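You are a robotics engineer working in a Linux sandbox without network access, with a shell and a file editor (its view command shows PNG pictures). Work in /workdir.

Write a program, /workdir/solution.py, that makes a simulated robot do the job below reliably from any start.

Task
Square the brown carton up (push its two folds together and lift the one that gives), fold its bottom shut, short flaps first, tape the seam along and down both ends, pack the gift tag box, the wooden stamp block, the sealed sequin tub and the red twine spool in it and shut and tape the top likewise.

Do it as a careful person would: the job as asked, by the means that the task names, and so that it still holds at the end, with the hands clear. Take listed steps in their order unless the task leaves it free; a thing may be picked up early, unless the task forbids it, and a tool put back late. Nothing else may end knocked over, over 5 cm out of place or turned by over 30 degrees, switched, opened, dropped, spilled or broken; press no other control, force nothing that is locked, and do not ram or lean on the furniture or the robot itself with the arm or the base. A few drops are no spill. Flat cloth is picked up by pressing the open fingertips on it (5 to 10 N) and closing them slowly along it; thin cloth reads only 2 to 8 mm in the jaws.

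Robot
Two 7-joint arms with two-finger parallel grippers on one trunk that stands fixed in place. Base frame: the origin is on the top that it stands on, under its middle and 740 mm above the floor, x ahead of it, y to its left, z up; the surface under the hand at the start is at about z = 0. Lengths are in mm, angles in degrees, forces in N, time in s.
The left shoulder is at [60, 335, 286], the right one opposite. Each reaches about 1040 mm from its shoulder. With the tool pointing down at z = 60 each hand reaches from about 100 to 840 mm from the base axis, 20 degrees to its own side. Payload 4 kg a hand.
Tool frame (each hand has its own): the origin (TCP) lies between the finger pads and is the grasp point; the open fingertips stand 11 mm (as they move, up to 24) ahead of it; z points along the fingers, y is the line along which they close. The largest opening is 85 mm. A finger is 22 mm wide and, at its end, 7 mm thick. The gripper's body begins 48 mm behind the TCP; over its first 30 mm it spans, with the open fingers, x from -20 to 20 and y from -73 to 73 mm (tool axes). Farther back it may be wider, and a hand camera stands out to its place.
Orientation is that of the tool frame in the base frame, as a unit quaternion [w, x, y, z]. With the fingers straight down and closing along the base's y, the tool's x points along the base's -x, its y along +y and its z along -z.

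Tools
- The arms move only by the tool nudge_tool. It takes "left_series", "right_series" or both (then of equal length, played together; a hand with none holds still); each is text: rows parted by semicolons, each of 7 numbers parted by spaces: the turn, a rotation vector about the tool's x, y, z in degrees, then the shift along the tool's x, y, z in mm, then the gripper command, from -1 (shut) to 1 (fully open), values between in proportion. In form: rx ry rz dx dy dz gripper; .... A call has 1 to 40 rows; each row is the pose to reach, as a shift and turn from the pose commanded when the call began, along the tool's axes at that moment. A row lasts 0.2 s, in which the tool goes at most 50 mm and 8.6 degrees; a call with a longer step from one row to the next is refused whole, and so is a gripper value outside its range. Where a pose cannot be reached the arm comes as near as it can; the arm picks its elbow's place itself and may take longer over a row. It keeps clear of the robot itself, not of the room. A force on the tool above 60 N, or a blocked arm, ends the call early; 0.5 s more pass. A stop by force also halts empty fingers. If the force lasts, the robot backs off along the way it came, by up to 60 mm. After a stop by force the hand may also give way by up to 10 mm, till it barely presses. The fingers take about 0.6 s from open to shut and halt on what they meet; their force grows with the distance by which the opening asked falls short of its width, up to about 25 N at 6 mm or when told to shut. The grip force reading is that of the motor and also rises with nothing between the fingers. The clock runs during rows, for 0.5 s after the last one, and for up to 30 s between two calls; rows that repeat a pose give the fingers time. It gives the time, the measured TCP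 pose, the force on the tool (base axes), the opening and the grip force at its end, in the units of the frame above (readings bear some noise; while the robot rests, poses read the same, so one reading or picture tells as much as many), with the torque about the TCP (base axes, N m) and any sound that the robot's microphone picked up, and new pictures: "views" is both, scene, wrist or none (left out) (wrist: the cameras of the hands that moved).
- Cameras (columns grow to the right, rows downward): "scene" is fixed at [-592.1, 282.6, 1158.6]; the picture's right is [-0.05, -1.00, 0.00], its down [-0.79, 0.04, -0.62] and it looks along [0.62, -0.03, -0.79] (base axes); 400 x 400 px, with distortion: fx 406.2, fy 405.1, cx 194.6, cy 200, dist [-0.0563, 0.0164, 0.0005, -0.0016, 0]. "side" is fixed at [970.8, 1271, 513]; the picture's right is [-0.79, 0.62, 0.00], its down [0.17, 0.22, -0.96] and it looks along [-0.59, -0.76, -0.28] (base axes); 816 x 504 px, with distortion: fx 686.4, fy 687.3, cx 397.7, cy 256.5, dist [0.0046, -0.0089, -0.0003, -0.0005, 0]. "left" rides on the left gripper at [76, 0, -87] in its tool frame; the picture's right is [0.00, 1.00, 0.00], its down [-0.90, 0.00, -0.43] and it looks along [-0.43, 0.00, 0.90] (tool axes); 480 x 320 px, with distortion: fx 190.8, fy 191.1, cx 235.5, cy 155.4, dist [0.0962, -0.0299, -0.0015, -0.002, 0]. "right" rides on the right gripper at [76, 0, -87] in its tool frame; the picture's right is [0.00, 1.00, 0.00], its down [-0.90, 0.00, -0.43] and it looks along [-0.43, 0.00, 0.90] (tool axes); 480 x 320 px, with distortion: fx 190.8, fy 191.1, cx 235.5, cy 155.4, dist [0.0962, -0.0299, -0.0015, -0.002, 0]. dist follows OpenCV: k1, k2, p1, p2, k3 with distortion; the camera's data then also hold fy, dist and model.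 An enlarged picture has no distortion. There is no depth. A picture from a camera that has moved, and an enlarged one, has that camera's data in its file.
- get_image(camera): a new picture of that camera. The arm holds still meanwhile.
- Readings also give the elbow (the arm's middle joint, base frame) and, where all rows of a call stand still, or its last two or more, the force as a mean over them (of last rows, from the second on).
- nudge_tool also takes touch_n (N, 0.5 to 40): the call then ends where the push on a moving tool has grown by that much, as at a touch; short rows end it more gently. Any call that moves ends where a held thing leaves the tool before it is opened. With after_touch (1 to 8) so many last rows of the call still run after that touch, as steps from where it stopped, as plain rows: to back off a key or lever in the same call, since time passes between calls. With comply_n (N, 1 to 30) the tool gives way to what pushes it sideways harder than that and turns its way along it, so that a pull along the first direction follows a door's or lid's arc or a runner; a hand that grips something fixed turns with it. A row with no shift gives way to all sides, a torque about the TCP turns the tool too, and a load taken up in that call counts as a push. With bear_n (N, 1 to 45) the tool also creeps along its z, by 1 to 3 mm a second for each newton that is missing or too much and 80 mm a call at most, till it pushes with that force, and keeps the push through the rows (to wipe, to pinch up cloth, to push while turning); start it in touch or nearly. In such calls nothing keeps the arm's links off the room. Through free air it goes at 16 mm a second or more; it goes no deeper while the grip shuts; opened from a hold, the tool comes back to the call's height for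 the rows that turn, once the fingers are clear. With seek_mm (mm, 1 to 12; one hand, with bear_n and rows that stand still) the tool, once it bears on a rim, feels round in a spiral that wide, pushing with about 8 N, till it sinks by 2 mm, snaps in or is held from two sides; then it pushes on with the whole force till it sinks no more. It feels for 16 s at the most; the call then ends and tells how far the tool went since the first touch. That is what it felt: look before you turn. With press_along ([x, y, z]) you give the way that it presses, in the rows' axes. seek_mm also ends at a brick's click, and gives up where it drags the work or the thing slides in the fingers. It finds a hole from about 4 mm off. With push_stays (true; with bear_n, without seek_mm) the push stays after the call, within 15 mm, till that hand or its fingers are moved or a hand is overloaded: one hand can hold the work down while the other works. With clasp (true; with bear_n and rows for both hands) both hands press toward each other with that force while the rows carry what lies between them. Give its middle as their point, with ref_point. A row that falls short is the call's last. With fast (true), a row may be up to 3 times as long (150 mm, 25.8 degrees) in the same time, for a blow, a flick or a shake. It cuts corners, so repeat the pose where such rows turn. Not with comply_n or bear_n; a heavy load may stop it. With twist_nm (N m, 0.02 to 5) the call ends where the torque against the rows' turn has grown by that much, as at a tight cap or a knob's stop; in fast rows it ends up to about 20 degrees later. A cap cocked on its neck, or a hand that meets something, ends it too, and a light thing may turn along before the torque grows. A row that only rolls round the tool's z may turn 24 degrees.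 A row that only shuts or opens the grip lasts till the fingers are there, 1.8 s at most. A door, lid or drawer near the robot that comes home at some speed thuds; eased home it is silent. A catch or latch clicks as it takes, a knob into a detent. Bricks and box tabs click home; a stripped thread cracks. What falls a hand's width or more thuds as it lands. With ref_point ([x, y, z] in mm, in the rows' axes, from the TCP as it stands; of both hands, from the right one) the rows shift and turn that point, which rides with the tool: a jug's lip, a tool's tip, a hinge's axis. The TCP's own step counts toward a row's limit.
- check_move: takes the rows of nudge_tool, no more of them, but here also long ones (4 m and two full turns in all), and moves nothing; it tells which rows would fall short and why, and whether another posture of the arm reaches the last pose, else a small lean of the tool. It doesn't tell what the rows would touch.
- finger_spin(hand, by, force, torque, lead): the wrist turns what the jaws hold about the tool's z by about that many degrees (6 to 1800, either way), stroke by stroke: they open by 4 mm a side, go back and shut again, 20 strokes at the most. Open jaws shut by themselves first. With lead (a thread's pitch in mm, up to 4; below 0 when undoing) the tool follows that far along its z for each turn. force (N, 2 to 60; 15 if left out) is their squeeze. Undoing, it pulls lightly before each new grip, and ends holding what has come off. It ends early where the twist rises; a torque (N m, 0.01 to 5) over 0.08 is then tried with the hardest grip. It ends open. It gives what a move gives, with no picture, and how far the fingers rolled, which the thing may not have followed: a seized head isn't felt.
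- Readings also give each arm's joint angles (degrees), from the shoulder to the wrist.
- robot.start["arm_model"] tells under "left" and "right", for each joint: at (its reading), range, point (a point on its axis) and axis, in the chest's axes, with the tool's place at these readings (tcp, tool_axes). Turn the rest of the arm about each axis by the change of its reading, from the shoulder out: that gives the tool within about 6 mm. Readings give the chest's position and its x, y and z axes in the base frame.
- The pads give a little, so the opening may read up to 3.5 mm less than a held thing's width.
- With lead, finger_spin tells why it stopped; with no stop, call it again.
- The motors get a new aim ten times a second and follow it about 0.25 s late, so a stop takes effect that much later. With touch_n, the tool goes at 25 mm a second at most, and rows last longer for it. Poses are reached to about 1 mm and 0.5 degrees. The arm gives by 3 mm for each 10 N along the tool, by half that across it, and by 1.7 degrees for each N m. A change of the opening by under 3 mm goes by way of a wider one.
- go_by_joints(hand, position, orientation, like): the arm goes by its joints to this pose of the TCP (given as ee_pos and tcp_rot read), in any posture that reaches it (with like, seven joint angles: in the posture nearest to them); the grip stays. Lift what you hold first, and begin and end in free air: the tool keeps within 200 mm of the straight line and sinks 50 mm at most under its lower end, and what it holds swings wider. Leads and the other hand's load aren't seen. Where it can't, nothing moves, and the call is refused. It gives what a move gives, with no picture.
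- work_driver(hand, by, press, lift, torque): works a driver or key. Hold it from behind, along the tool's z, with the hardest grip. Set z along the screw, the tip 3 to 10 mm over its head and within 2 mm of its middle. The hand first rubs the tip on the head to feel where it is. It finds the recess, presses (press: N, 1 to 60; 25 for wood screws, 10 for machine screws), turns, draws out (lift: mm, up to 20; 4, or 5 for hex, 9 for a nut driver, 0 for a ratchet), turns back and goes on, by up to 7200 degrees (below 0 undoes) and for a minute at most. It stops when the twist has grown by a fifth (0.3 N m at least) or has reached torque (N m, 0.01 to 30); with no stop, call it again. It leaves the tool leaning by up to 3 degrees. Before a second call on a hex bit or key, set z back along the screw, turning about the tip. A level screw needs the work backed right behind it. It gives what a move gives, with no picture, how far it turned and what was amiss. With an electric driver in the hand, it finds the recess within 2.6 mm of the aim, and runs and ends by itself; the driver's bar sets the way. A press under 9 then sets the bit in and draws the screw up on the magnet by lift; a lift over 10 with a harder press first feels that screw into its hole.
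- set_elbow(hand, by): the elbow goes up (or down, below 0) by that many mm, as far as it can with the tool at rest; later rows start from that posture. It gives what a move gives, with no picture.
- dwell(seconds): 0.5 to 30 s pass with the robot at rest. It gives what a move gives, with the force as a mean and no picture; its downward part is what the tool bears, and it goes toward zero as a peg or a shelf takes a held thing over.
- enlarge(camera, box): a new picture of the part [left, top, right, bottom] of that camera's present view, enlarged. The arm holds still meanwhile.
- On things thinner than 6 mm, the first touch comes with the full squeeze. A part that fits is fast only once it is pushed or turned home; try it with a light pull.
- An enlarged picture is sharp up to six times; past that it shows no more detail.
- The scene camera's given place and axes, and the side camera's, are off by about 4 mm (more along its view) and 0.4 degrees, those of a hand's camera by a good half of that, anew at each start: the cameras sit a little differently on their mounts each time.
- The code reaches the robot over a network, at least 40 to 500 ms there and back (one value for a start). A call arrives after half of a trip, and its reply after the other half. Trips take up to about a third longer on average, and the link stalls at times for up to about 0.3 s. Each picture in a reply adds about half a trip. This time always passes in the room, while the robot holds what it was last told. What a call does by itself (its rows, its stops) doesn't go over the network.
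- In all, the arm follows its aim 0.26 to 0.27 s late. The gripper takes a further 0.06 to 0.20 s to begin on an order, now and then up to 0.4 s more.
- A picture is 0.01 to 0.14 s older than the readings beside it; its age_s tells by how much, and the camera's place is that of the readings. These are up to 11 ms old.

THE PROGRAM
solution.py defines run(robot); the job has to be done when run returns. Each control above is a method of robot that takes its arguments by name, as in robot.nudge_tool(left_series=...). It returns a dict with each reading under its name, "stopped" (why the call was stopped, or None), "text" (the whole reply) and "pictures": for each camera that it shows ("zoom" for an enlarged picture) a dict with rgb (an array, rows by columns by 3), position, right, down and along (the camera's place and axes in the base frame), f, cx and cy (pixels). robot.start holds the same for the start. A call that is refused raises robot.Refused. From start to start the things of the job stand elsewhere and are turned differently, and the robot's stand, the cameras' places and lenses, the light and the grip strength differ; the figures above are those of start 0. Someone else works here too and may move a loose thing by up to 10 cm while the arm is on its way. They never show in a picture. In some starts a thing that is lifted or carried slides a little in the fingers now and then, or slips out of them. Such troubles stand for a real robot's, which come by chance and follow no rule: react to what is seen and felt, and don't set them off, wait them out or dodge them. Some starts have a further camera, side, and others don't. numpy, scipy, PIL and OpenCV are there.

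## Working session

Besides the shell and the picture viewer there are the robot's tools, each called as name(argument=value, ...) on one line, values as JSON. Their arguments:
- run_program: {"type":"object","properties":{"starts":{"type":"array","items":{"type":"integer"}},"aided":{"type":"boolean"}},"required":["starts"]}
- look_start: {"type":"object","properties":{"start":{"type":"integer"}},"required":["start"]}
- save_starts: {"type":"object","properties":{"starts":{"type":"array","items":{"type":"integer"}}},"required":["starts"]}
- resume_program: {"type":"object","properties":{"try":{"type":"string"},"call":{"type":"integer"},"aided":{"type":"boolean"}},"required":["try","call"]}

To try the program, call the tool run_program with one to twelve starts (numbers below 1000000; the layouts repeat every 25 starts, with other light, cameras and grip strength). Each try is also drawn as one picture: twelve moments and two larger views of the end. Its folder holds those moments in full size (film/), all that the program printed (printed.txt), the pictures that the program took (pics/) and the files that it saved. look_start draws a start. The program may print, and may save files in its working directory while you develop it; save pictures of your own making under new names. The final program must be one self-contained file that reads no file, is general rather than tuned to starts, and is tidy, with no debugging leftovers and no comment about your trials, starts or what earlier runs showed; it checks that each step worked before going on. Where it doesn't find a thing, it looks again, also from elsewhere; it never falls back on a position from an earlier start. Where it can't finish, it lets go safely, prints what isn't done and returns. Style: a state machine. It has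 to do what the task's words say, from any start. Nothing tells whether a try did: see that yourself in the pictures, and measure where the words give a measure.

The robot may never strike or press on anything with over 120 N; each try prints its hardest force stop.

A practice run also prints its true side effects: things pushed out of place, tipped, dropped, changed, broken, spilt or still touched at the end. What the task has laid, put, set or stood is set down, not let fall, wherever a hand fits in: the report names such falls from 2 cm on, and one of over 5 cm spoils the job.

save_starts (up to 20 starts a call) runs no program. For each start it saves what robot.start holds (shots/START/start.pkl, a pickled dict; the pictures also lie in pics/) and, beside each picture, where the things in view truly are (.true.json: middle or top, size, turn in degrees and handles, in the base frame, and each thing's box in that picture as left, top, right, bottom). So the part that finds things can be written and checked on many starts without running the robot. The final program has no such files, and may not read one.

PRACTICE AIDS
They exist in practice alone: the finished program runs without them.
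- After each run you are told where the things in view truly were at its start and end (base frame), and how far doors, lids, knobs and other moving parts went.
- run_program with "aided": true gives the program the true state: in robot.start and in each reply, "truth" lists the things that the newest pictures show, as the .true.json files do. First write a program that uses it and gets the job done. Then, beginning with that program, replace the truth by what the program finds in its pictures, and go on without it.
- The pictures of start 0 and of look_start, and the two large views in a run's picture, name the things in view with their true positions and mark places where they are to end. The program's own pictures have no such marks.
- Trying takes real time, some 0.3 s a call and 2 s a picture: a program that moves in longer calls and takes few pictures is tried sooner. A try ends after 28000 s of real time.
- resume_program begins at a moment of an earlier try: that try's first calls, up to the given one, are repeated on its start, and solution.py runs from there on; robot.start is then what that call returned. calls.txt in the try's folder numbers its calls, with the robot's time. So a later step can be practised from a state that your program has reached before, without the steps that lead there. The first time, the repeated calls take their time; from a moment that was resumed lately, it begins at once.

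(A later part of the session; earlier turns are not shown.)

```bash
cd /workdir; ls; ls dev; wc -l dev/*.py; cat dev/lib0.py
```

```text
__pycache__
dev
pics
runs
shots
solution.py
start0
e1.py
e2.py
e3.py
geo.py
hex.py
hex_start.py
layouts.py
lib.py
lib0.py
lib1.py
lib2.py
m.png
m2.png
mk.sh
mock.py
mont.py
t.py
tab.py
   16 dev/e1.py
   24 dev/e2.py
   11 dev/e3.py
   18 dev/geo.py
    9 dev/hex.py
    1 dev/hex_start.py
   17 dev/layouts.py
  360 dev/lib.py
  127 dev/lib0.py
  184 dev/lib1.py
   49 dev/lib2.py
   40 dev/mock.py
   14 dev/mont.py
    6 dev/t.py
   10 dev/tab.py
  886 total
import json, math
import numpy as np
import cv2
from scipy.spatial.transform import Rotation as Rot
from PIL import Image
np.set_printoptions(precision=1, suppress=True, linewidth=160)

UP = np.array([0., 0., 1.])
def V(*a): return np.array(a, float)
def unit(v):
    v = np.asarray(v, float); return v / np.linalg.norm(v)
def rot(axis, deg): return Rot.from_rotvec(unit(axis) * math.radians(deg)).as_matrix()
def rotvec(R): return np.degrees(Rot.from_matrix(R).as_rotvec())
def quat_to_R(q): return Rot.from_quat([q[1], q[2], q[3], q[0]]).as_matrix()
def R_to_quat(R):
    x, y, z, w = Rot.from_matrix(R).as_quat(); return [float(w), float(x), float(y), float(z)]
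def frame(z, x=None, y=None):
    z = unit(z)
    if x is not None:
        x = unit(np.asarray(x, float) - z * np.dot(x, z)); y = np.cross(z, x)
    else:
        y = unit(np.asarray(y, float) - z * np.dot(y, z)); x = np.cross(y, z)
    return np.column_stack([x, y, z])
def heading(deg): return V(math.cos(math.radians(deg)), math.sin(math.radians(deg)), 0)
def down(deg): return frame(-UP, x=heading(deg))

class Hand:
    def __init__(s, name, r):
        s.name = name; s.read(r); s.p, s.R = s.mp.copy(), s.mR.copy(); s.g = float(np.clip(s.width / 42.5 - 1, -1, 1))
    def read(s, r):
        n = s.name
        if n + '_ee_pos' not in r: return
        s.mp = V(*r[n + '_ee_pos']); s.mR = quat_to_R(r[n + '_tcp_rot'])
        s.F = V(*r[n + '_contact_force']); s.T = V(*r[n + '_ft_torque'])
        s.width = r[n + '_width']; s.gf = r[n + '_finger_force']; s.q = V(*r[n + '_joint angles']); s.elbow = V(*r[n + '_elbow'])
    def sync(s): s.p, s.R = s.mp.copy(), s.mR.copy()

def line(p0, R0, g0, p1, R1, g1, mm=45, deg=8, n=None):
    rv = rotvec(R0.T @ R1)
    if n is None: n = max(1, math.ceil(max(np.linalg.norm(p1 - p0) / mm, np.linalg.norm(rv) / deg)))
    return [(p0 + (p1 - p0) * k / n, R0 @ Rot.from_rotvec(np.radians(rv) * k / n).as_matrix(), g1) for k in range(1, n + 1)]

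class Bot:
    def __init__(s, robot):
        s.robot = robot; s.last = robot.start
        s.L = Hand('left', robot.start); s.R = Hand('right', robot.start); s.n = 0; s.verbose = True
        s.truth = {}; s.note(robot.start); s.cams = robot.start.get('pictures')
    def note(s, r):
        s.last = r; s.L.read(r); s.R.read(r)
        for t in r.get('truth') or []: s.truth[t['name']] = t
        return r
    def call(s, name, **k):
        s.n += 1
        return s.note(getattr(s.robot, name)(**k))
    def series(s, h, rows):
        return ';'.join(' '.join('%.3f' % v for v in [*rotvec(h.R.T @ R), *(h.R.T @ (p - h.p)), g]) for p, R, g in rows)
    def play(s, paths, **opt):
        n = max(len(r) for r in paths.values())
        paths = {h: r + [r[-1]] * (n - len(r)) for h, r in paths.items()}
        for a in range(0, n, 40):
            k = {h.name + '_series': s.series(h, r[a:a + 40]) for h, r in paths.items()}
            r = s.call('nudge_tool', **k, **opt)
            for h, rows in paths.items():
                h.p, h.R, h.g = rows[a:a + 40][-1]
                err = np.linalg.norm(h.mp - h.p); ea = np.linalg.norm(rotvec(h.R.T @ h.mR))
                if s.verbose: print('#%d t%.0f' % (s.n, r['t']), h.name[0], h.mp, 'err %.1f/%.1f' % (err, ea), 'F', h.F, 'w %.1f' % h.width, 'q', np.round(h.q).astype(int), (r['stopped'] or '').split(';')[0].replace('the force on the tool changed by as much as was asked', 'touch'), s.extra(r))
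                if r['stopped'] or opt.get('bear_n') or opt.get('comply_n') or err > 4 + 0.35 * np.linalg.norm(h.F): h.sync()
            if r['stopped']: break
        return r
    def extra(s, r):
        return ' | '.join(l for l in r['text'].split('\n') if not l.startswith(('t:', 'left_', 'right_', 'chest', 'pictures', 'left joints', 'right joints', 'stopped in', 'hardest', 'stops so')))
    def path(s, h, *wps, mm=45, deg=8):
        p, R, g = h.p, h.R, h.g; rows = []
        for w in wps:
            p1 = p if w[0] is None else np.asarray(w[0], float); R1 = R if len(w) < 2 or w[1] is None else w[1]; g1 = g if len(w) < 3 or w[2] is None else w[2]
            rows += line(p, R, g, p1, R1, g1, mm, deg); p, R, g = p1, R1, g1
        return rows
    def go(s, h, p=None, R=None, g=None, mm=45, deg=8, **opt):
        return s.play({h: s.path(h, (p, R, g), mm=mm, deg=deg)}, **opt)
    def go2(s, l, r, mm=45, deg=8, **opt):
        n = max(len(s.path(s.L, l, mm=mm, deg=deg)), len(s.path(s.R, r, mm=mm, deg=deg)))
        P = {}
        for h, w in ((s.L, l), (s.R, r)):
            e = s.path(h, w)[-1]; P[h] = line(h.p, h.R, h.g, *e, n=n)
        return s.play(P, **opt)
    def jump(s, h, p, R, like=None, quiet=False):
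        k = {} if like is None else {'like': [float(a) for a in like]}
        try: r = s.call('go_by_joints', hand=h.name, position=[float(a) for a in p], orientation=R_to_quat(R), **k)
        except s.robot.Refused as e:
            print('jump refused', e); return None
        if not quiet or s.extra(r): print('#%d t%.0f jump' % (s.n, r['t']), h.name[0], h.mp, 'q', np.round(h.q).astype(int), (r['stopped'] or '').split(';')[0].replace('the force on the tool changed by as much as was asked', 'touch'), s.extra(r))
        h.sync(); return r
    def pic(s, cam, name=None, box=None):
        r = s.call('get_image', camera=cam) if box is None else s.call('enlarge', camera=cam, box=[int(b) for b in box])
        p = r['pictures']['zoom' if box is not None else cam]
        if name:
            import pickle
            Image.fromarray(p['rgb']).save(name + '.png'); pickle.dump(p, open(name + '.pkl', 'wb'))
        return p
    def zoom_at(s, cam, P, size, name=None):
        c = s.cams.get(cam) if cam in ('scene', 'side') else None
        if c is None: c = s.pic(cam)
        u = project(c, P); d = np.dot(P - c['position'], c['along']); r = size / 2 * c['f'] / d
        H, W = {'scene': (400, 400), 'side': (504, 816)}.get(cam, (320, 480)); a = W / H
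        r = min(r, H / 2); u = np.clip(u, [r * a, r], [W - r * a, H - r])
        return s.pic(cam, name, [u[0] - r * a, u[1] - r, u[0] + r * a, u[1] + r])

def project(c, P):
    d = np.asarray(P, float) - c['position']
    z = d @ c['along']; x = d @ c['right'] / z; y = d @ c['down'] / z
    if c.get('dist') is not None:
        k1, k2, p1, p2, k3 = c['dist']; r2 = x * x + y * y; f = 1 + k1 * r2 + k2 * r2 ** 2 + k3 * r2 ** 3
        x, y = x * f + 2 * p1 * x * y + p2 * (r2 + 2 * x * x), y * f + p1 * (r2 + 2 * y * y) + 2 * p2 * x * y
    return np.stack([c['cx'] + c['f'] * x, c['cy'] + c.get('fy', c['f']) * y], -1)
def ray(c, uv):
    uv = np.asarray(uv, float); K = np.array([[c['f'], 0, c['cx']], [0, c.get('fy', c['f']), c['cy']], [0, 0, 1]])
    n = cv2.undistortPoints(uv.reshape(-1, 1, 2), K, c.get('dist')).reshape(uv.shape)
    return n[..., :1] * c['right'] + n[..., 1:] * c['down'] + c['along']
def on_level(c, uv, z):
    d = ray(c, uv); return c['position'] + d * ((z - c['position'][2]) / d[..., 2:])
def cam_pose(target, dist, az, tilt=0):
    """tool pose whose camera looks at target; az: heading of the picture's up"""
    al = unit(-UP * math.cos(math.radians(tilt)) + heading(az) * math.sin(math.radians(tilt)))
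    C = frame(al, x=heading(az))           # x = picture's up
    R = C @ rot([0, 1, 0], 25.5)
    return np.asarray(target, float) - al * dist - R @ V(76, 0, -87), R
```

```bash
cd /workdir; cat dev/lib1.py
```

```text
class Chain:
    """One arm's kinematics; every method takes a batch of postures."""
    def __init__(s, start, name):
        m = start['arm_model'][name]; c = V(*start['chest position'])
        s.q0 = V(*m['at']); s.lim = np.array(m['range']); s.pt = np.array(m['point']) + c
        s.ax = np.array([unit(a) for a in m['axis']]); s.tcp = V(*m['tcp']) + c
        U, _, W = np.linalg.svd(np.array(m['tool_axes']).T); s.R0 = U @ W
        s.K = np.array([[[0, -a[2], a[1]], [a[2], 0, -a[0]], [-a[1], a[0], 0]] for a in s.ax]); s.K2 = s.K @ s.K
        s.pedestal = Rod(s.pt[0] * [1, 1, 0], s.pt[0] * [1, 1, 0] + UP * 230, 52, 'pedestal')
    def fk(s, q):
        th = np.radians(np.atleast_2d(q) - s.q0)[..., None, None]; Rs = np.eye(3) + np.sin(th) * s.K + (1 - np.cos(th)) * s.K2
        n = len(Rs); R = np.broadcast_to(np.eye(3), (n, 3, 3)); t = np.zeros((n, 3)); P = np.empty((n, 7, 3)); A = np.empty((n, 7, 3))
        for i in range(7):
            P[:, i] = R @ s.pt[i] + t; A[:, i] = R @ s.ax[i]
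            R = R @ Rs[:, i]; t = P[:, i] - R @ s.pt[i]
        return R @ s.tcp + t, R @ s.R0, P, A
    def ik(s, p, R, q, iters=12, limited=False):
        q = np.atleast_2d(q).copy()
        for _ in range(iters):
            p1, R1, P, A = s.fk(q)
            e = np.c_[(p - p1) / 300, Rot.from_matrix(R @ R1.transpose(0, 2, 1)).as_rotvec()]
            ok = np.abs(e).max(1) < 3e-3
            if ok.all(): break
            J = np.concatenate([np.cross(A, p1[:, None] - P) / 300, A], 2)
            d = np.degrees(J @ np.linalg.solve(J.transpose(0, 2, 1) @ J + 1e-3 * np.eye(6), e[..., None]))[..., 0]
            q += d * np.minimum(1, 30 / np.maximum(np.abs(d).max(1, keepdims=True), 1e-9))
        return q, ok
    def room(s, q): return np.minimum(q - s.lim[:, 0], s.lim[:, 1] - q).min(-1)
    def solutions(s, p, R, n=48):
        q, ok = s.ik(p, R, np.random.default_rng(0).uniform(s.lim[:, 0], s.lim[:, 1], (n, 7)) * .8, 22)
        q = q[ok]
        def flip(q, i):
            f = q.copy(); f[:, i] += 180; f[:, i + 1] *= -1; f[:, i + 2] += 180; return f
        q = np.where(q[:, 3:4] < 0, flip(q, 2), q)
        q = np.r_[q, flip(q, 0)]; q = np.r_[q, flip(q, 4)]
        q = (q + 180) % 360 - 180; q = q[s.room(q) > 2]
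        return s.ik(p, R, q, 4)[0] if len(q) else q
    def balls(s, q, tool):
        p, R, P, A = s.fk(q)
        return np.concatenate([ARM_MIX @ P + ARM_SIDE @ A, tool[:, :3] @ R.transpose(0, 2, 1) + p[:, None]], 1), np.r_[ARM_RADII, tool[:, 3]]
    def gaps(s, q, tool, obstacles):
        B, r = s.balls(q, tool)
        G = [o.dist(B) - r + (1e3 * (np.arange(len(r)) < 2)) for o in obstacles]
        own = np.full(B.shape[:2], 1e3); own[:, 15:] = s.pedestal.dist(B[:, 15:]) - r[15:]
        own[:, 18:] = np.minimum(own[:, 18:], (np.linalg.norm(B[:, 18:, None] - B[:, None, :7], axis=-1) - r[:7]).min(-1) - r[18:])
        return np.array(G + [own])
    def clearance(s, q, tool, obstacles): return s.gaps(q, tool, obstacles).min((0, 2))
    def why(s, q, tool, obstacles):
        G = s.gaps(q, tool, obstacles)[:, 0]; o, k = np.unravel_index(G.argmin(), G.shape)
        return '%.0f %s ball %d' % (G.min(), ([x.name for x in obstacles] + ['own'])[o], k)
_ARM = [(1, 3, 0, 1, 32, 52), (1, 3, 0, 1, -32, 52), (1, 3, .2, 1, 22, 46), (1, 3, .2, 1, -22, 46), (1, 3, .38, 1, 0, 50), (1, 3, .52, 1, 0, 46), (1, 3, .66, 1, 0, 50),
        (1, 3, .82, 3, 20, 44), (1, 3, .82, 3, -20, 44), (1, 3, 1, 3, 30, 50), (1, 3, 1, 3, -30, 50), (3, 5, .25, 3, 18, 42), (3, 5, .25, 3, -18, 42),
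        (3, 5, .45, 3, 0, 42), (3, 5, .62, 3, 0, 40), (3, 5, .8, 5, 0, 50), (3, 5, 1, 5, 27, 42), (3, 5, 1, 5, -27, 42), (5, 6, .35, 5, 0, 52), (5, 6, .7, 5, 0, 40)]
ARM_MIX = np.array([np.eye(7)[a] * (1 - t) + np.eye(7)[b] * t for a, b, t, j, off, r in _ARM])
ARM_SIDE = np.array([np.eye(7)[j] * off for a, b, t, j, off, r in _ARM]); ARM_RADII = V(*[a[5] for a in _ARM])
HAND_BALLS = np.array([[0, 0, -140, 42], [0, 0, -100, 40], [0, 0, -70, 24], [76, 0, -92, 24], [45, 0, -110, 18], [-42, 0, -100, 22],
                       [58, 30, -160, 22], [58, -30, -160, 22]], float)
def tip_reach(width): return 24 - 13 * (width / 85) ** 2
def hand_balls(width):
    w = width / 2; tip = tip_reach(width)
    B = [[0, s * y, z, r] for s in (1, -1) for y, z, r in ((w + 4, tip - 9, 9), (w + 6, tip - 28, 12), (w * .7 + 20, tip - 55, 20), (w * .4 + 28, -80, 22))]
    return np.r_[HAND_BALLS, B]
class Box:
    def __init__(s, centre, half, R=np.eye(3), name=''):
        s.c = np.asarray(centre, float); s.h = np.asarray(half, float); s.R = R; s.name = name
    def dist(s, P):
        d = np.abs((P - s.c) @ s.R) - s.h; e = np.maximum(d, 0)
        return np.sqrt((e * e).sum(-1)) + np.minimum(d.max(-1), 0)
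class Rod:
    def __init__(s, a, b, r, name=''):
        s.a = np.asarray(a, float); s.d = np.asarray(b, float) - s.a; s.r = r; s.name = name
    def dist(s, P):
        P = P - s.a; e = P - np.clip(P @ s.d / max(s.d @ s.d, 1e-9), 0, 1)[..., None] * s.d
        return np.sqrt((e * e).sum(-1)) - s.r
class Balls:
    def __init__(s, B, r, name=''): s.B = B; s.r = r; s.name = name
    def dist(s, P): return (np.sqrt(np.maximum((P * P).sum(-1)[..., None] - 2 * P @ s.B.T + (s.B * s.B).sum(-1), 0)) - s.r).min(-1)
MAST = [Rod([-12, 0, 110], [-159, 0, 729], 24, 'mast'), Rod([-159, 0, 760], [-120, 0, 870], 75, 'head'),
        Box([-15, 0, 105], [92, 28, 20], name='bracket'), Rod([0, 0, 0], [0, 0, 50], 48, 'foot')]
def room(origin, yaw):
    """origin: the table's front right corner; yaw: heading along its front edge toward the left end"""
    a = heading(yaw); b = heading(yaw - 90); R = np.column_stack([a, -b, UP])
    def box(u0, u1, v0, v1, z0, z1, n): return Box(origin + a * (u0 + u1) / 2 + b * (v0 + v1) / 2 + UP * (z0 + z1) / 2, [(u1 - u0) / 2, (v1 - v0) / 2, (z1 - z0) / 2], R, n)
    return [box(0, 2400, 0, 800, -200, 0, 'table'), box(-1000, 3000, 775, 1200, -800, 2000, 'wall'), box(-500, 5, -2000, 1000, -800, 2000, 'endwall'),
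            box(0, 1330, 525, 800, 730, 1100, 'shelf')]
def leaflet(c, yaw):
    a = heading(yaw); n = heading(yaw + 90)      # n: from its foot toward its back
    c = V(c[0], c[1], 0); foot = c - n * 96; top = c + n * 92 + UP * 265; e = unit(top - foot)
    return [Box((foot + top) / 2, [210, np.linalg.norm(top - foot) / 2, 4], np.column_stack([a, e, np.cross(a, e)]), 'leaflet'),
            Box(c + n * 40 + UP * 60, [200, 56, 60], np.column_stack([a, n, UP]), 'leaflet')]
def rrt(q0, q1, free, lim, seed=0, tries=600):
    rng = np.random.default_rng(seed)
    def reach(a, b):
        n = int(np.abs(b - a).max() / 3) + 1; t = np.arange(1, n + 1) / n; ok = free(a + (b - a) * t[:, None])
        return 1. if ok.all() else max(0., t[ok.argmin()] - 2 / n)
    if reach(q0, q1) == 1: return [q0, q1]
    trees = [([q0], [-1]), ([q1], [-1])]
    def grow(tr, q, most):
        i = int(np.linalg.norm(np.array(tr[0]) - q, axis=1).argmin()); a = tr[0][i]; q = a + (q - a) * min(1, most / np.linalg.norm(q - a))
        t = reach(a, q)
        if t > 0: tr[0].append(a + (q - a) * t); tr[1].append(i)
        return t
    def trace(tr):
        i = len(tr[0]) - 1; out = []
        while i >= 0: out.append(tr[0][i]); i = tr[1][i]
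        return out
    for k in range(tries):
        a, b = trees[k % 2], trees[1 - k % 2]
        q = rng.uniform(lim[:, 0], lim[:, 1]) if k % 8 < 2 else np.clip(q0 + (q1 - q0) * rng.uniform() + rng.normal(0, 30, 7), lim[:, 0], lim[:, 1])
        if grow(a, q, 60) > 0 and grow(b, a[0][-1], 1e3) == 1:
            path = trace(trees[0])[::-1] + trace(trees[1])[1:]
            for _ in range(60):
                if len(path) < 3: break
                i, j = sorted(rng.choice(len(path) - 1, 2, replace=False)); s, t = rng.uniform(size=2)
                x = path[i] + (path[i + 1] - path[i]) * s; y = path[j] + (path[j + 1] - path[j]) * t
                if rng.uniform() < .5:
                    if reach(x, y) == 1: path = path[:i + 1] + [x, y] + path[j + 1:]
                else:
                    m = int(rng.integers(1, len(path) - 1)); z = (path[m] + (path[m - 1] + path[m + 1]) / 2) / 2
                    if reach(path[m - 1], z) == 1 and reach(z, path[m + 1]) == 1: path[m] = z
            out = [path[0]]; i = 0
            while i < len(path) - 1:
                i = next(j for j in range(len(path) - 1, i, -1) if j == i + 1 or reach(path[i], path[j]) == 1); out.append(path[i])
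            return out
    return None
def dense(poses, mm=45, deg=15):
    out = [poses[0][:2]]
    for a, b in zip(poses, poses[1:]): out += [r[:2] for r in line(a[0], a[1], 0, b[0], b[1], 0, mm, deg)]
    return out
class World:
    def __init__(s, b, start=None):
        s.b = b; st = start or b.robot.start
        s.ch = {n: Chain(st, n) for n in ('left', 'right')}; s.fixed = list(MAST); s.loose = {}; s.wrist = {'left': 1, 'right': 0}; s.held = {'left': np.zeros((0, 4)), 'right': np.zeros((0, 4))}
    def branch(s, h, q): return (q[:, 5] * s.wrist[h.name] > -5) & ((h is s.b.L) | (q[:, 1] < 0) & (q[:, 2] < 0))
    def tool(s, h, width=None): return np.r_[hand_balls(h.width if width is None else width), s.held[h.name]]
    def obstacles(s, h, other=True, skip=()):
        o = s.b.R if h is s.b.L else s.b.L; ch = s.ch[o.name]; B, r = ch.balls(o.q, s.tool(o))
        return [x for x in s.fixed + [x for v in s.loose.values() for x in v] + [ch.pedestal] + [Balls(B[0], r, 'other arm')] * other if x.name not in skip]
    def posture(s, h, poses, width=None, skip=('table',), other=True, tool=None, verbose=True, near=.08):
        """the posture at poses[0] from which the arm follows all poses with the most room"""
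        ch = s.ch[h.name]; obs = s.obstacles(h, other, skip); tool = s.tool(h, width) if tool is None else tool; poses = dense(poses)
        q = ch.solutions(*poses[0]); here, ok = ch.ik(*poses[0], h.q, 20)
        q0 = q = np.r_[q[s.branch(h, q)], here[ok]]; score = np.full(len(q), 60.); worst = q.copy()
        for k, (p, R) in enumerate(poses):
            if not len(q): break
            q, ok = ch.ik(p, R, q, 5)
            m = np.where(ok, np.minimum(ch.clearance(q, tool, obs), ch.room(q) * 4), -500); worst[m < score] = q[m < score]; score = np.minimum(score, m)
            keep = score > -100; q, q0, score, worst = q[keep], q0[keep], score[keep], worst[keep]
        order = np.argsort(near * np.linalg.norm(q0 - h.q, axis=1) - score)
        if verbose and len(q): i = order[0]; print('posture', h.name, np.round(q0[i]), 'score %.0f' % score[i], ch.why(worst[i], tool, obs), 'joint room %.0f' % ch.room(worst[i]))
        return [(q0[i], score[i]) for i in order]
    def travel(s, h, p, R, q=None, margin=22, then=(), least=-8, **k):
        ch = s.ch[h.name]; obs = s.obstacles(h); tool = s.tool(h); path = None; tried = []
        for q, score in ([(q, 60)] if q is not None else s.posture(h, [(p, R), *then], **k)):
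            if score < least or any(np.abs(q - t).max() < 40 for t in tried): continue
            tried.append(q)
            m = min(margin, ch.clearance(np.array([h.q, q]), tool, obs).min() - 1)
            path = rrt(h.q, q, lambda q: (ch.clearance(q, tool, obs) > m) & (ch.fk(q)[0][:, 2] < 650), ch.lim * .97, tries=400)
            if path or len(tried) > 5: break
        if not path: raise RuntimeError('no way %s' % tried)
        W = np.concatenate([np.linspace(a, e, int(np.abs(e - a).max()) + 2)[1:] for a, e in zip(path, path[1:])]); P, Rs = ch.fk(W)[:2]
        P[-1], Rs[-1] = p, R; keep = []; last = h.p, h.R
        for i in range(len(W)):
            if i + 1 == len(W) or np.linalg.norm(P[i + 1] - last[0]) > 46 or np.linalg.norm(rotvec(last[1].T @ Rs[i + 1])) > 8 or i - ([0] + keep)[-1] > 12: keep.append(i); last = P[i], Rs[i]
        while keep:
            q = h.q; n = 0
            for i in keep:
                q, ok = ch.ik(P[i], Rs[i], q, 6); drift = np.abs(q - W[i]).max()
                if n and (not ok[0] or drift > 30 or drift > 5 and (ch.room(q)[0] < 4 or ch.clearance(q, tool, obs)[0] < m - 6)): break
                n += 1
            s.b.play({h: s.b.path(h, *[(P[i], Rs[i]) for i in keep[:n]], mm=49, deg=8.5)}); i = keep[n - 1]; keep = keep[n:]
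            if np.abs(h.q - W[i]).max() > 6:
                s.b.jump(h, P[i], Rs[i], like=W[i], quiet=True); print('   wanted', np.round(W[i]), 'got', np.round(h.q))
        print('#%d t%.0f travelled' % (s.b.n, s.b.last['t']), h.name, h.mp, np.round(h.q), 'margin %.0f score %.0f' % (m, score))
        return True
def true_world(b, start=None):
    w = World(b, start); T = b.truth
    fam_b = T['order tray']['centre'][1] < 300
    w.fixed += room(V(-58, -820, 0), 90) if fam_b else room(V(-675, -175, 0) / 2 ** .5, 45)
    w.low_roof = not fam_b
    t = T['carton leaflet']; w.loose['leaflet'] = leaflet(t['centre'], t['yaw'])
    t = T['order tray']; w.loose['tray'] = [Box(V(*t['centre'][:2], 32), [100, 140, 32], rot(UP, t['yaw']), 'tray')]
    return w
```

```bash
cd /workdir; cat dev/lib2.py; cat dev/mock.py; cat dev/mk.sh; cat dev/geo.py; cat dev/layouts.py
```

```text
def brief(b, keys=('carton',)):
    out = []
    for n, t in sorted(b.truth.items()):
        if any(k in n for k in keys):
            if 'now' in t and abs(t['now'])<1.5 or 'back wall' in n and 'brown carton left wall' in b.truth: continue
            if 'now' in t: out.append('%s=%g' % (n.replace('brown carton ', '').replace(' flap', '').replace('bottom', 'B').replace('top', 'T'), t['now']))
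            elif 'centre' in t and 'leaflet' not in n: out.append('%s %s yaw %d tilt %d' % (n, np.round(t['centre']).astype(int).tolist(), t['yaw'], t['tilt']))
    print('   ', ', '.join(out))
def snap(b, name, P=V(150, 150, 80), size=520, cam='scene', keys=('carton',)):
    b.truth = {k: v for k, v in b.truth.items() if 'now' not in v}
    b.zoom_at(cam, P, size, name); brief(b, keys)
def carton(b):
    t=b.truth['brown carton']; return V(*t['centre'])*[1,1,0], t['yaw'], heading(t['yaw'])
def resumed(robot, n):
    import pickle
    b = Bot(robot); st = pickle.loads(bytes.fromhex(START_HEX)); b.cams = st['pictures']
    for t in st['truth']: b.truth.setdefault(t['name'], t)
    b.n = n
    return b, true_world(b, st)
def xy(u,v,z=0): return V((u+v)/2**.5,(u-v)/2**.5,z)
def uv(p): return V((p[0]+p[1])/2**.5,(p[0]-p[1])/2**.5,p[2])
def gun_pose(t): return V(*t['handles'][0]), rot(UP, t['yaw'])
def gun_grip(x, tau, side=1):
    """tool pose in the gun's frame (origin: handle middle at mid height)"""
    z = V(math.sin(math.radians(tau)), 0, -math.cos(math.radians(tau)))
    return V(x, 0, 0) - z * 3, frame(z, y=V(0, -side, 0))
GUN_BALLS = np.array([[-40, 0, 0, 20], [-10, 0, 0, 20], [133, 27, 0, 60], [190, -10, 0, 35], [235, -28, 0, 32]], float)
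def held_gun(g): return np.c_[(GUN_BALLS[:, :3] - g[0]) @ g[1], GUN_BALLS[:, 3]]
ROLLER = V(238, -33, 0)
def gun_at(P, s, lean):
    """gun pose with its roller's middle at P, travelling along s, handle leaning forward by lean"""
    a = math.radians(lean); x = -math.cos(a) * UP - math.sin(a) * s; z = np.cross(UP, s); R = np.column_stack([x, np.cross(z, x), z])
    return P - R @ ROLLER, R
def tool_at(G, g): return G[0] + G[1] @ g[0], G[1] @ g[1]
def pitched(out, beta, spin=0):
    """fingers down, the hand leaning by beta toward out, its camera on that side, then spun about its own axis"""
    a = math.radians(beta); return frame(-UP * math.cos(a) - out * math.sin(a), x=out) @ rot(UP, spin)
def tip_pose(P, R, out=None, reach=24):
    """TCP so that the shut fingertips' end touches the plane through P with normal out (or has its middle at P)"""
    p = P - R[:, 2] * reach
    if out is not None: p = p + out * (abs(R[:, 0] @ out) * 11 + abs(R[:, 1] @ out) * 7)
    return p, R
def standing(b):
    t=b.truth['brown carton']; ex=heading(t['yaw']); ey=np.cross(UP,ex)
    return V(*t['centre'][:2],0)+ey*77, ex, ey
def flap_tip(H,inn,a,R,r=45):
    a=math.radians(a); d=inn*math.sin(a)+UP*math.cos(a); n=-inn*math.cos(a)+UP*math.sin(a)
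    return H+r*d+(2+11*abs(R[:,0]@n)+7*abs(R[:,1]@n))*n-R[:,2]*24,R,-1
def sweep(a0,a1,step=6): return np.linspace(a0,a1,int(abs(a1-a0)/step)+2)[1:]
import sys, json, glob, pickle, time
sys.path.insert(0,'/workdir')
import numpy as np
class Mock:
    """kinematic stand-in for offline planning checks"""
    class Refused(Exception): pass
    def __init__(s, i, S):
        s.S=S; s.start=pickle.load(open(f'/workdir/shots/{i}/start.pkl','rb'))
        T={}
        for f in glob.glob(f'/workdir/shots/{i}/pics/*.true.json'):
            for t in json.load(open(f))['things']: T[t['name']]=t
        s.start['truth']=list(T.values()); s.ch={n:S.Chain(s.start,n) for n in('left','right')}
        s.q={n:np.array(s.start[n+'_joint angles'],float) for n in s.ch}; s.w={n:85. for n in s.ch}; s.t=0
    def reply(s,**k):
        r=dict(t=s.t,stopped=None,text='',pictures={},**k)
        for n in s.ch:
            p,R,P,A=s.ch[n].fk(s.q[n])
            r.update({n+'_ee_pos':p[0].tolist(),n+'_tcp_rot':s.S.R_to_quat(R[0]),n+'_contact_force':[0,0,0],n+'_ft_torque':[0,0,0],n+'_width':s.w[n],n+'_finger_force':0,n+'_joint angles':s.q[n].tolist(),n+'_elbow':P[0,3].tolist()})
        return r
    def nudge_tool(s,**k):
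        for n in s.ch:
            if n+'_series' in k:
                p0,R0=[x[0] for x in s.ch[n].fk(s.q[n])[:2]]
                rows=k[n+'_series'].split(';')
                for row in rows:
                    v=np.array(row.split(),float)
                    q,ok=s.ch[n].ik(p0+R0@v[3:6],R0@s.S.Rot.from_rotvec(np.radians(v[:3])).as_matrix(),s.q[n]); s.q[n]=q[0]; s.w[n]=(v[6]+1)*42.5
        s.t+=.2*len(rows)+.7
        return s.reply()
    def go_by_joints(s,hand,position,orientation,like=None):
        s.q[hand]=s.ch[hand].ik(np.array(position),s.S.quat_to_R(orientation),np.array(like))[0][0]; s.t+=2
        return s.reply()
    def dwell(s,seconds): return s.reply()
    def get_image(s,camera):
        r=s.reply(); r['pictures']={camera:s.start['pictures'][camera]}; return r
    def enlarge(s,camera,box):
        r=s.reply(); r['pictures']={'zoom':s.start['pictures'][camera]}; return r
if __name__=='__main__':
    import os, solution as S
    os.chdir('/tmp'); t=time.time(); S.run(Mock(int(sys.argv[1]),S)); print('cpu',time.time()-t)
#!/bin/bash
cd /workdir; cat dev/lib0.py dev/lib1.py dev/lib2.py > dev/lib.py; cat dev/lib.py "$@" > solution.py; python3 -m py_compile solution.py
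exec(open('/workdir/dev/lib.py').read())
import pickle, glob, os
def tri(obs):
    A=np.zeros((3,3));b=np.zeros(3)
    for c,u in obs:
        d=unit(ray(c,u)); M=np.eye(3)-np.outer(d,d); A+=M;b+=M@c['position']
    return np.linalg.solve(A,b)
def uv(p): return V((p[0]+p[1])/2**.5,(p[0]-p[1])/2**.5,p[2])
def xy(u,v,z=0): return V((u+v)/2**.5,(u-v)/2**.5,z)
def start(i): return pickle.load(open(f'/workdir/shots/{i}/start.pkl','rb'))
def load(f): return pickle.load(open(f,'rb'))
def topview(c,x0,x1,y0,y1,z=0,res=2.):
    xs=np.arange(x1,x0,-res); ys=np.arange(y1,y0,-res)
    X,Y=np.meshgrid(xs,ys,indexing='ij'); P=np.stack([X,Y,np.full_like(X,z)],-1)
    U=project(c,P).astype(np.float32)
    d=P-c['position']; zz=d@c['along']; bad=(zz<1)|(np.hypot(d@c['right'],d@c['down'])>1.6*zz)
    U[bad]=-10
    return cv2.remap(c['rgb'],U[...,0],U[...,1],cv2.INTER_LINEAR)
exec(open('/workdir/dev/geo.py').read())
def things(i):
    T={}
    for f in glob.glob(f'/workdir/shots/{i}/pics/*.true.json'):
        for t in json.load(open(f))['things']: T[t['name']]=t
    return T
def rect(c,yaw,x0,x1,y0,y1):
    a,b=heading(yaw)[:2],heading(yaw+90)[:2]; c=np.array(c[:2])
    return np.array([c+a*x+b*y for x,y in((x0,y0),(x1,y0),(x1,y1),(x0,y1))])
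def outline(P,step=8):
    return np.concatenate([np.linspace(a,b,int(np.linalg.norm(b-a)/step)+1) for a,b in zip(P,np.roll(P,-1,0))])
def circle(c,r): return np.array(c[:2])+r*np.array([heading(a)[:2] for a in range(0,360,10)])
def obstacles(i):
    T=things(i); O={'mast':circle((0,0),48),'bracket':rect((0,0),0,-105,75,-25,25),'lb':circle((60,335),48),'rb':circle((60,-335),48)}
    t=T['carton leaflet']; O['leaf']=rect(t['centre'],t['yaw'],-210,210,-96,96)
    t=T['order tray']; O['tray']=rect(t['centre'],t['yaw'],-100,100,-140,140)
    return T,O
```

```bash
cd /workdir; cat dev/e2.py
```

```text
def run(robot):
    b = Bot(robot); w=true_world(b); L,R_=b.L,b.R
    c,yaw,ex=carton(b)
    P=c+ex*60+heading(yaw+90)*30; R=down(yaw+180)
    D=xy(388,-5)-c
    w.travel(R_,P+UP*150,R,then=[(P+UP*20,R),(P+D+UP*20,R),(P+D+UP*80,R),(c+D+ex*285+UP*80,R),(c+D+ex*280+UP*25,R)],width=43)
    b.go(R_, P+UP*35)
    b.go(R_, P+UP*10, touch_n=8)
    b.play({R_:[(R_.p,R_.R,1)]*4},bear_n=10); z=R_.p[2]
    b.play({R_:b.path(R_,(P+D+UP*z,R),mm=15,deg=4)},bear_n=10)
    snap(b,'a1')
    b.go(R_, R_.p+UP*60)
    c,yaw,ex=carton(b); print(uv(c))
    b.go(R_, c+ex*280+UP*80, down(yaw+180),0)
    b.go(R_, c+ex*280+UP*24)
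    Rl=down(yaw+180); b.go(L,g=0)
    w.travel(L,c-ex*128+UP*150,Rl,then=[(c-ex*128+UP*20,Rl)])
    b.go(L,c-ex*128+UP*24)
    b.go(R_, R_.p-ex*30, touch_n=4)
    snap(b,'a2')
    P=V(200,280,80)
    for n in (12,20,28,36):
        b.play({R_:[(R_.p,R_.R,0)]*3},bear_n=n,press_along=(R_.R.T@-ex).tolist()); print('   L',L.mp,L.F)
        snap(b,'p%d'%n,P)
```

```bash
cd /workdir; ls runs; ls runs/024_start13 runs/034_start13 runs/042_start13; cat start0/pics/000_scene.true.json | head -c 3000
```

```text
002_start1
004_start6
005_start3
006_start3
007_start3
008_start3
009_start0
009_start11
009_start4
010_start3
011_start3
012_start3
013_start3
014_start3
015_start3
016_start10
017_start10
018_start10
019_start10
020_start13
021_start13
022_start13
023_start13
024_start13
025_start13
026_start13
027_start13
028_start13
029_start13
030_start13
031_start13
032_start13
033_start13
034_start13
035_start13
036_start13
037_start13
038_start13
039_start13
040_start13
041_start13
042_start13
043_start13
044_start13
runs/024_start13:
calls.txt
film
film.png
p110_40.pkl
p110_40.png
p115_58.pkl
p115_58.png
p130_65.pkl
p130_65.png
p45_12.pkl
p45_12.png
p70_32.pkl
p70_32.png
p90_0.pkl
p90_0.png
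p95_15.pkl
p95_15.png
p95_48.pkl
p95_48.png
pics
printed.txt
r1.pkl
r1.png
r3.pkl
r3.png
solution.py

runs/034_start13:
a0.pkl
a0.png
a1.pkl
a1.png
a2.pkl
a2.png
calls.txt
f120.pkl
f120.png
f145.pkl
f145.png
f30.pkl
f30.png
f45.pkl
f45.png
f60.pkl
f60.png
f70.pkl
f70.png
f90.pkl
f90.png
film
film.png
pics
printed.txt
solution.py

runs/042_start13:
a2.pkl
a2.png
calls.txt
film
film.png
pics
printed.txt
solution.pycat: start0/pics/000_scene.true.json: No such file or directory
```

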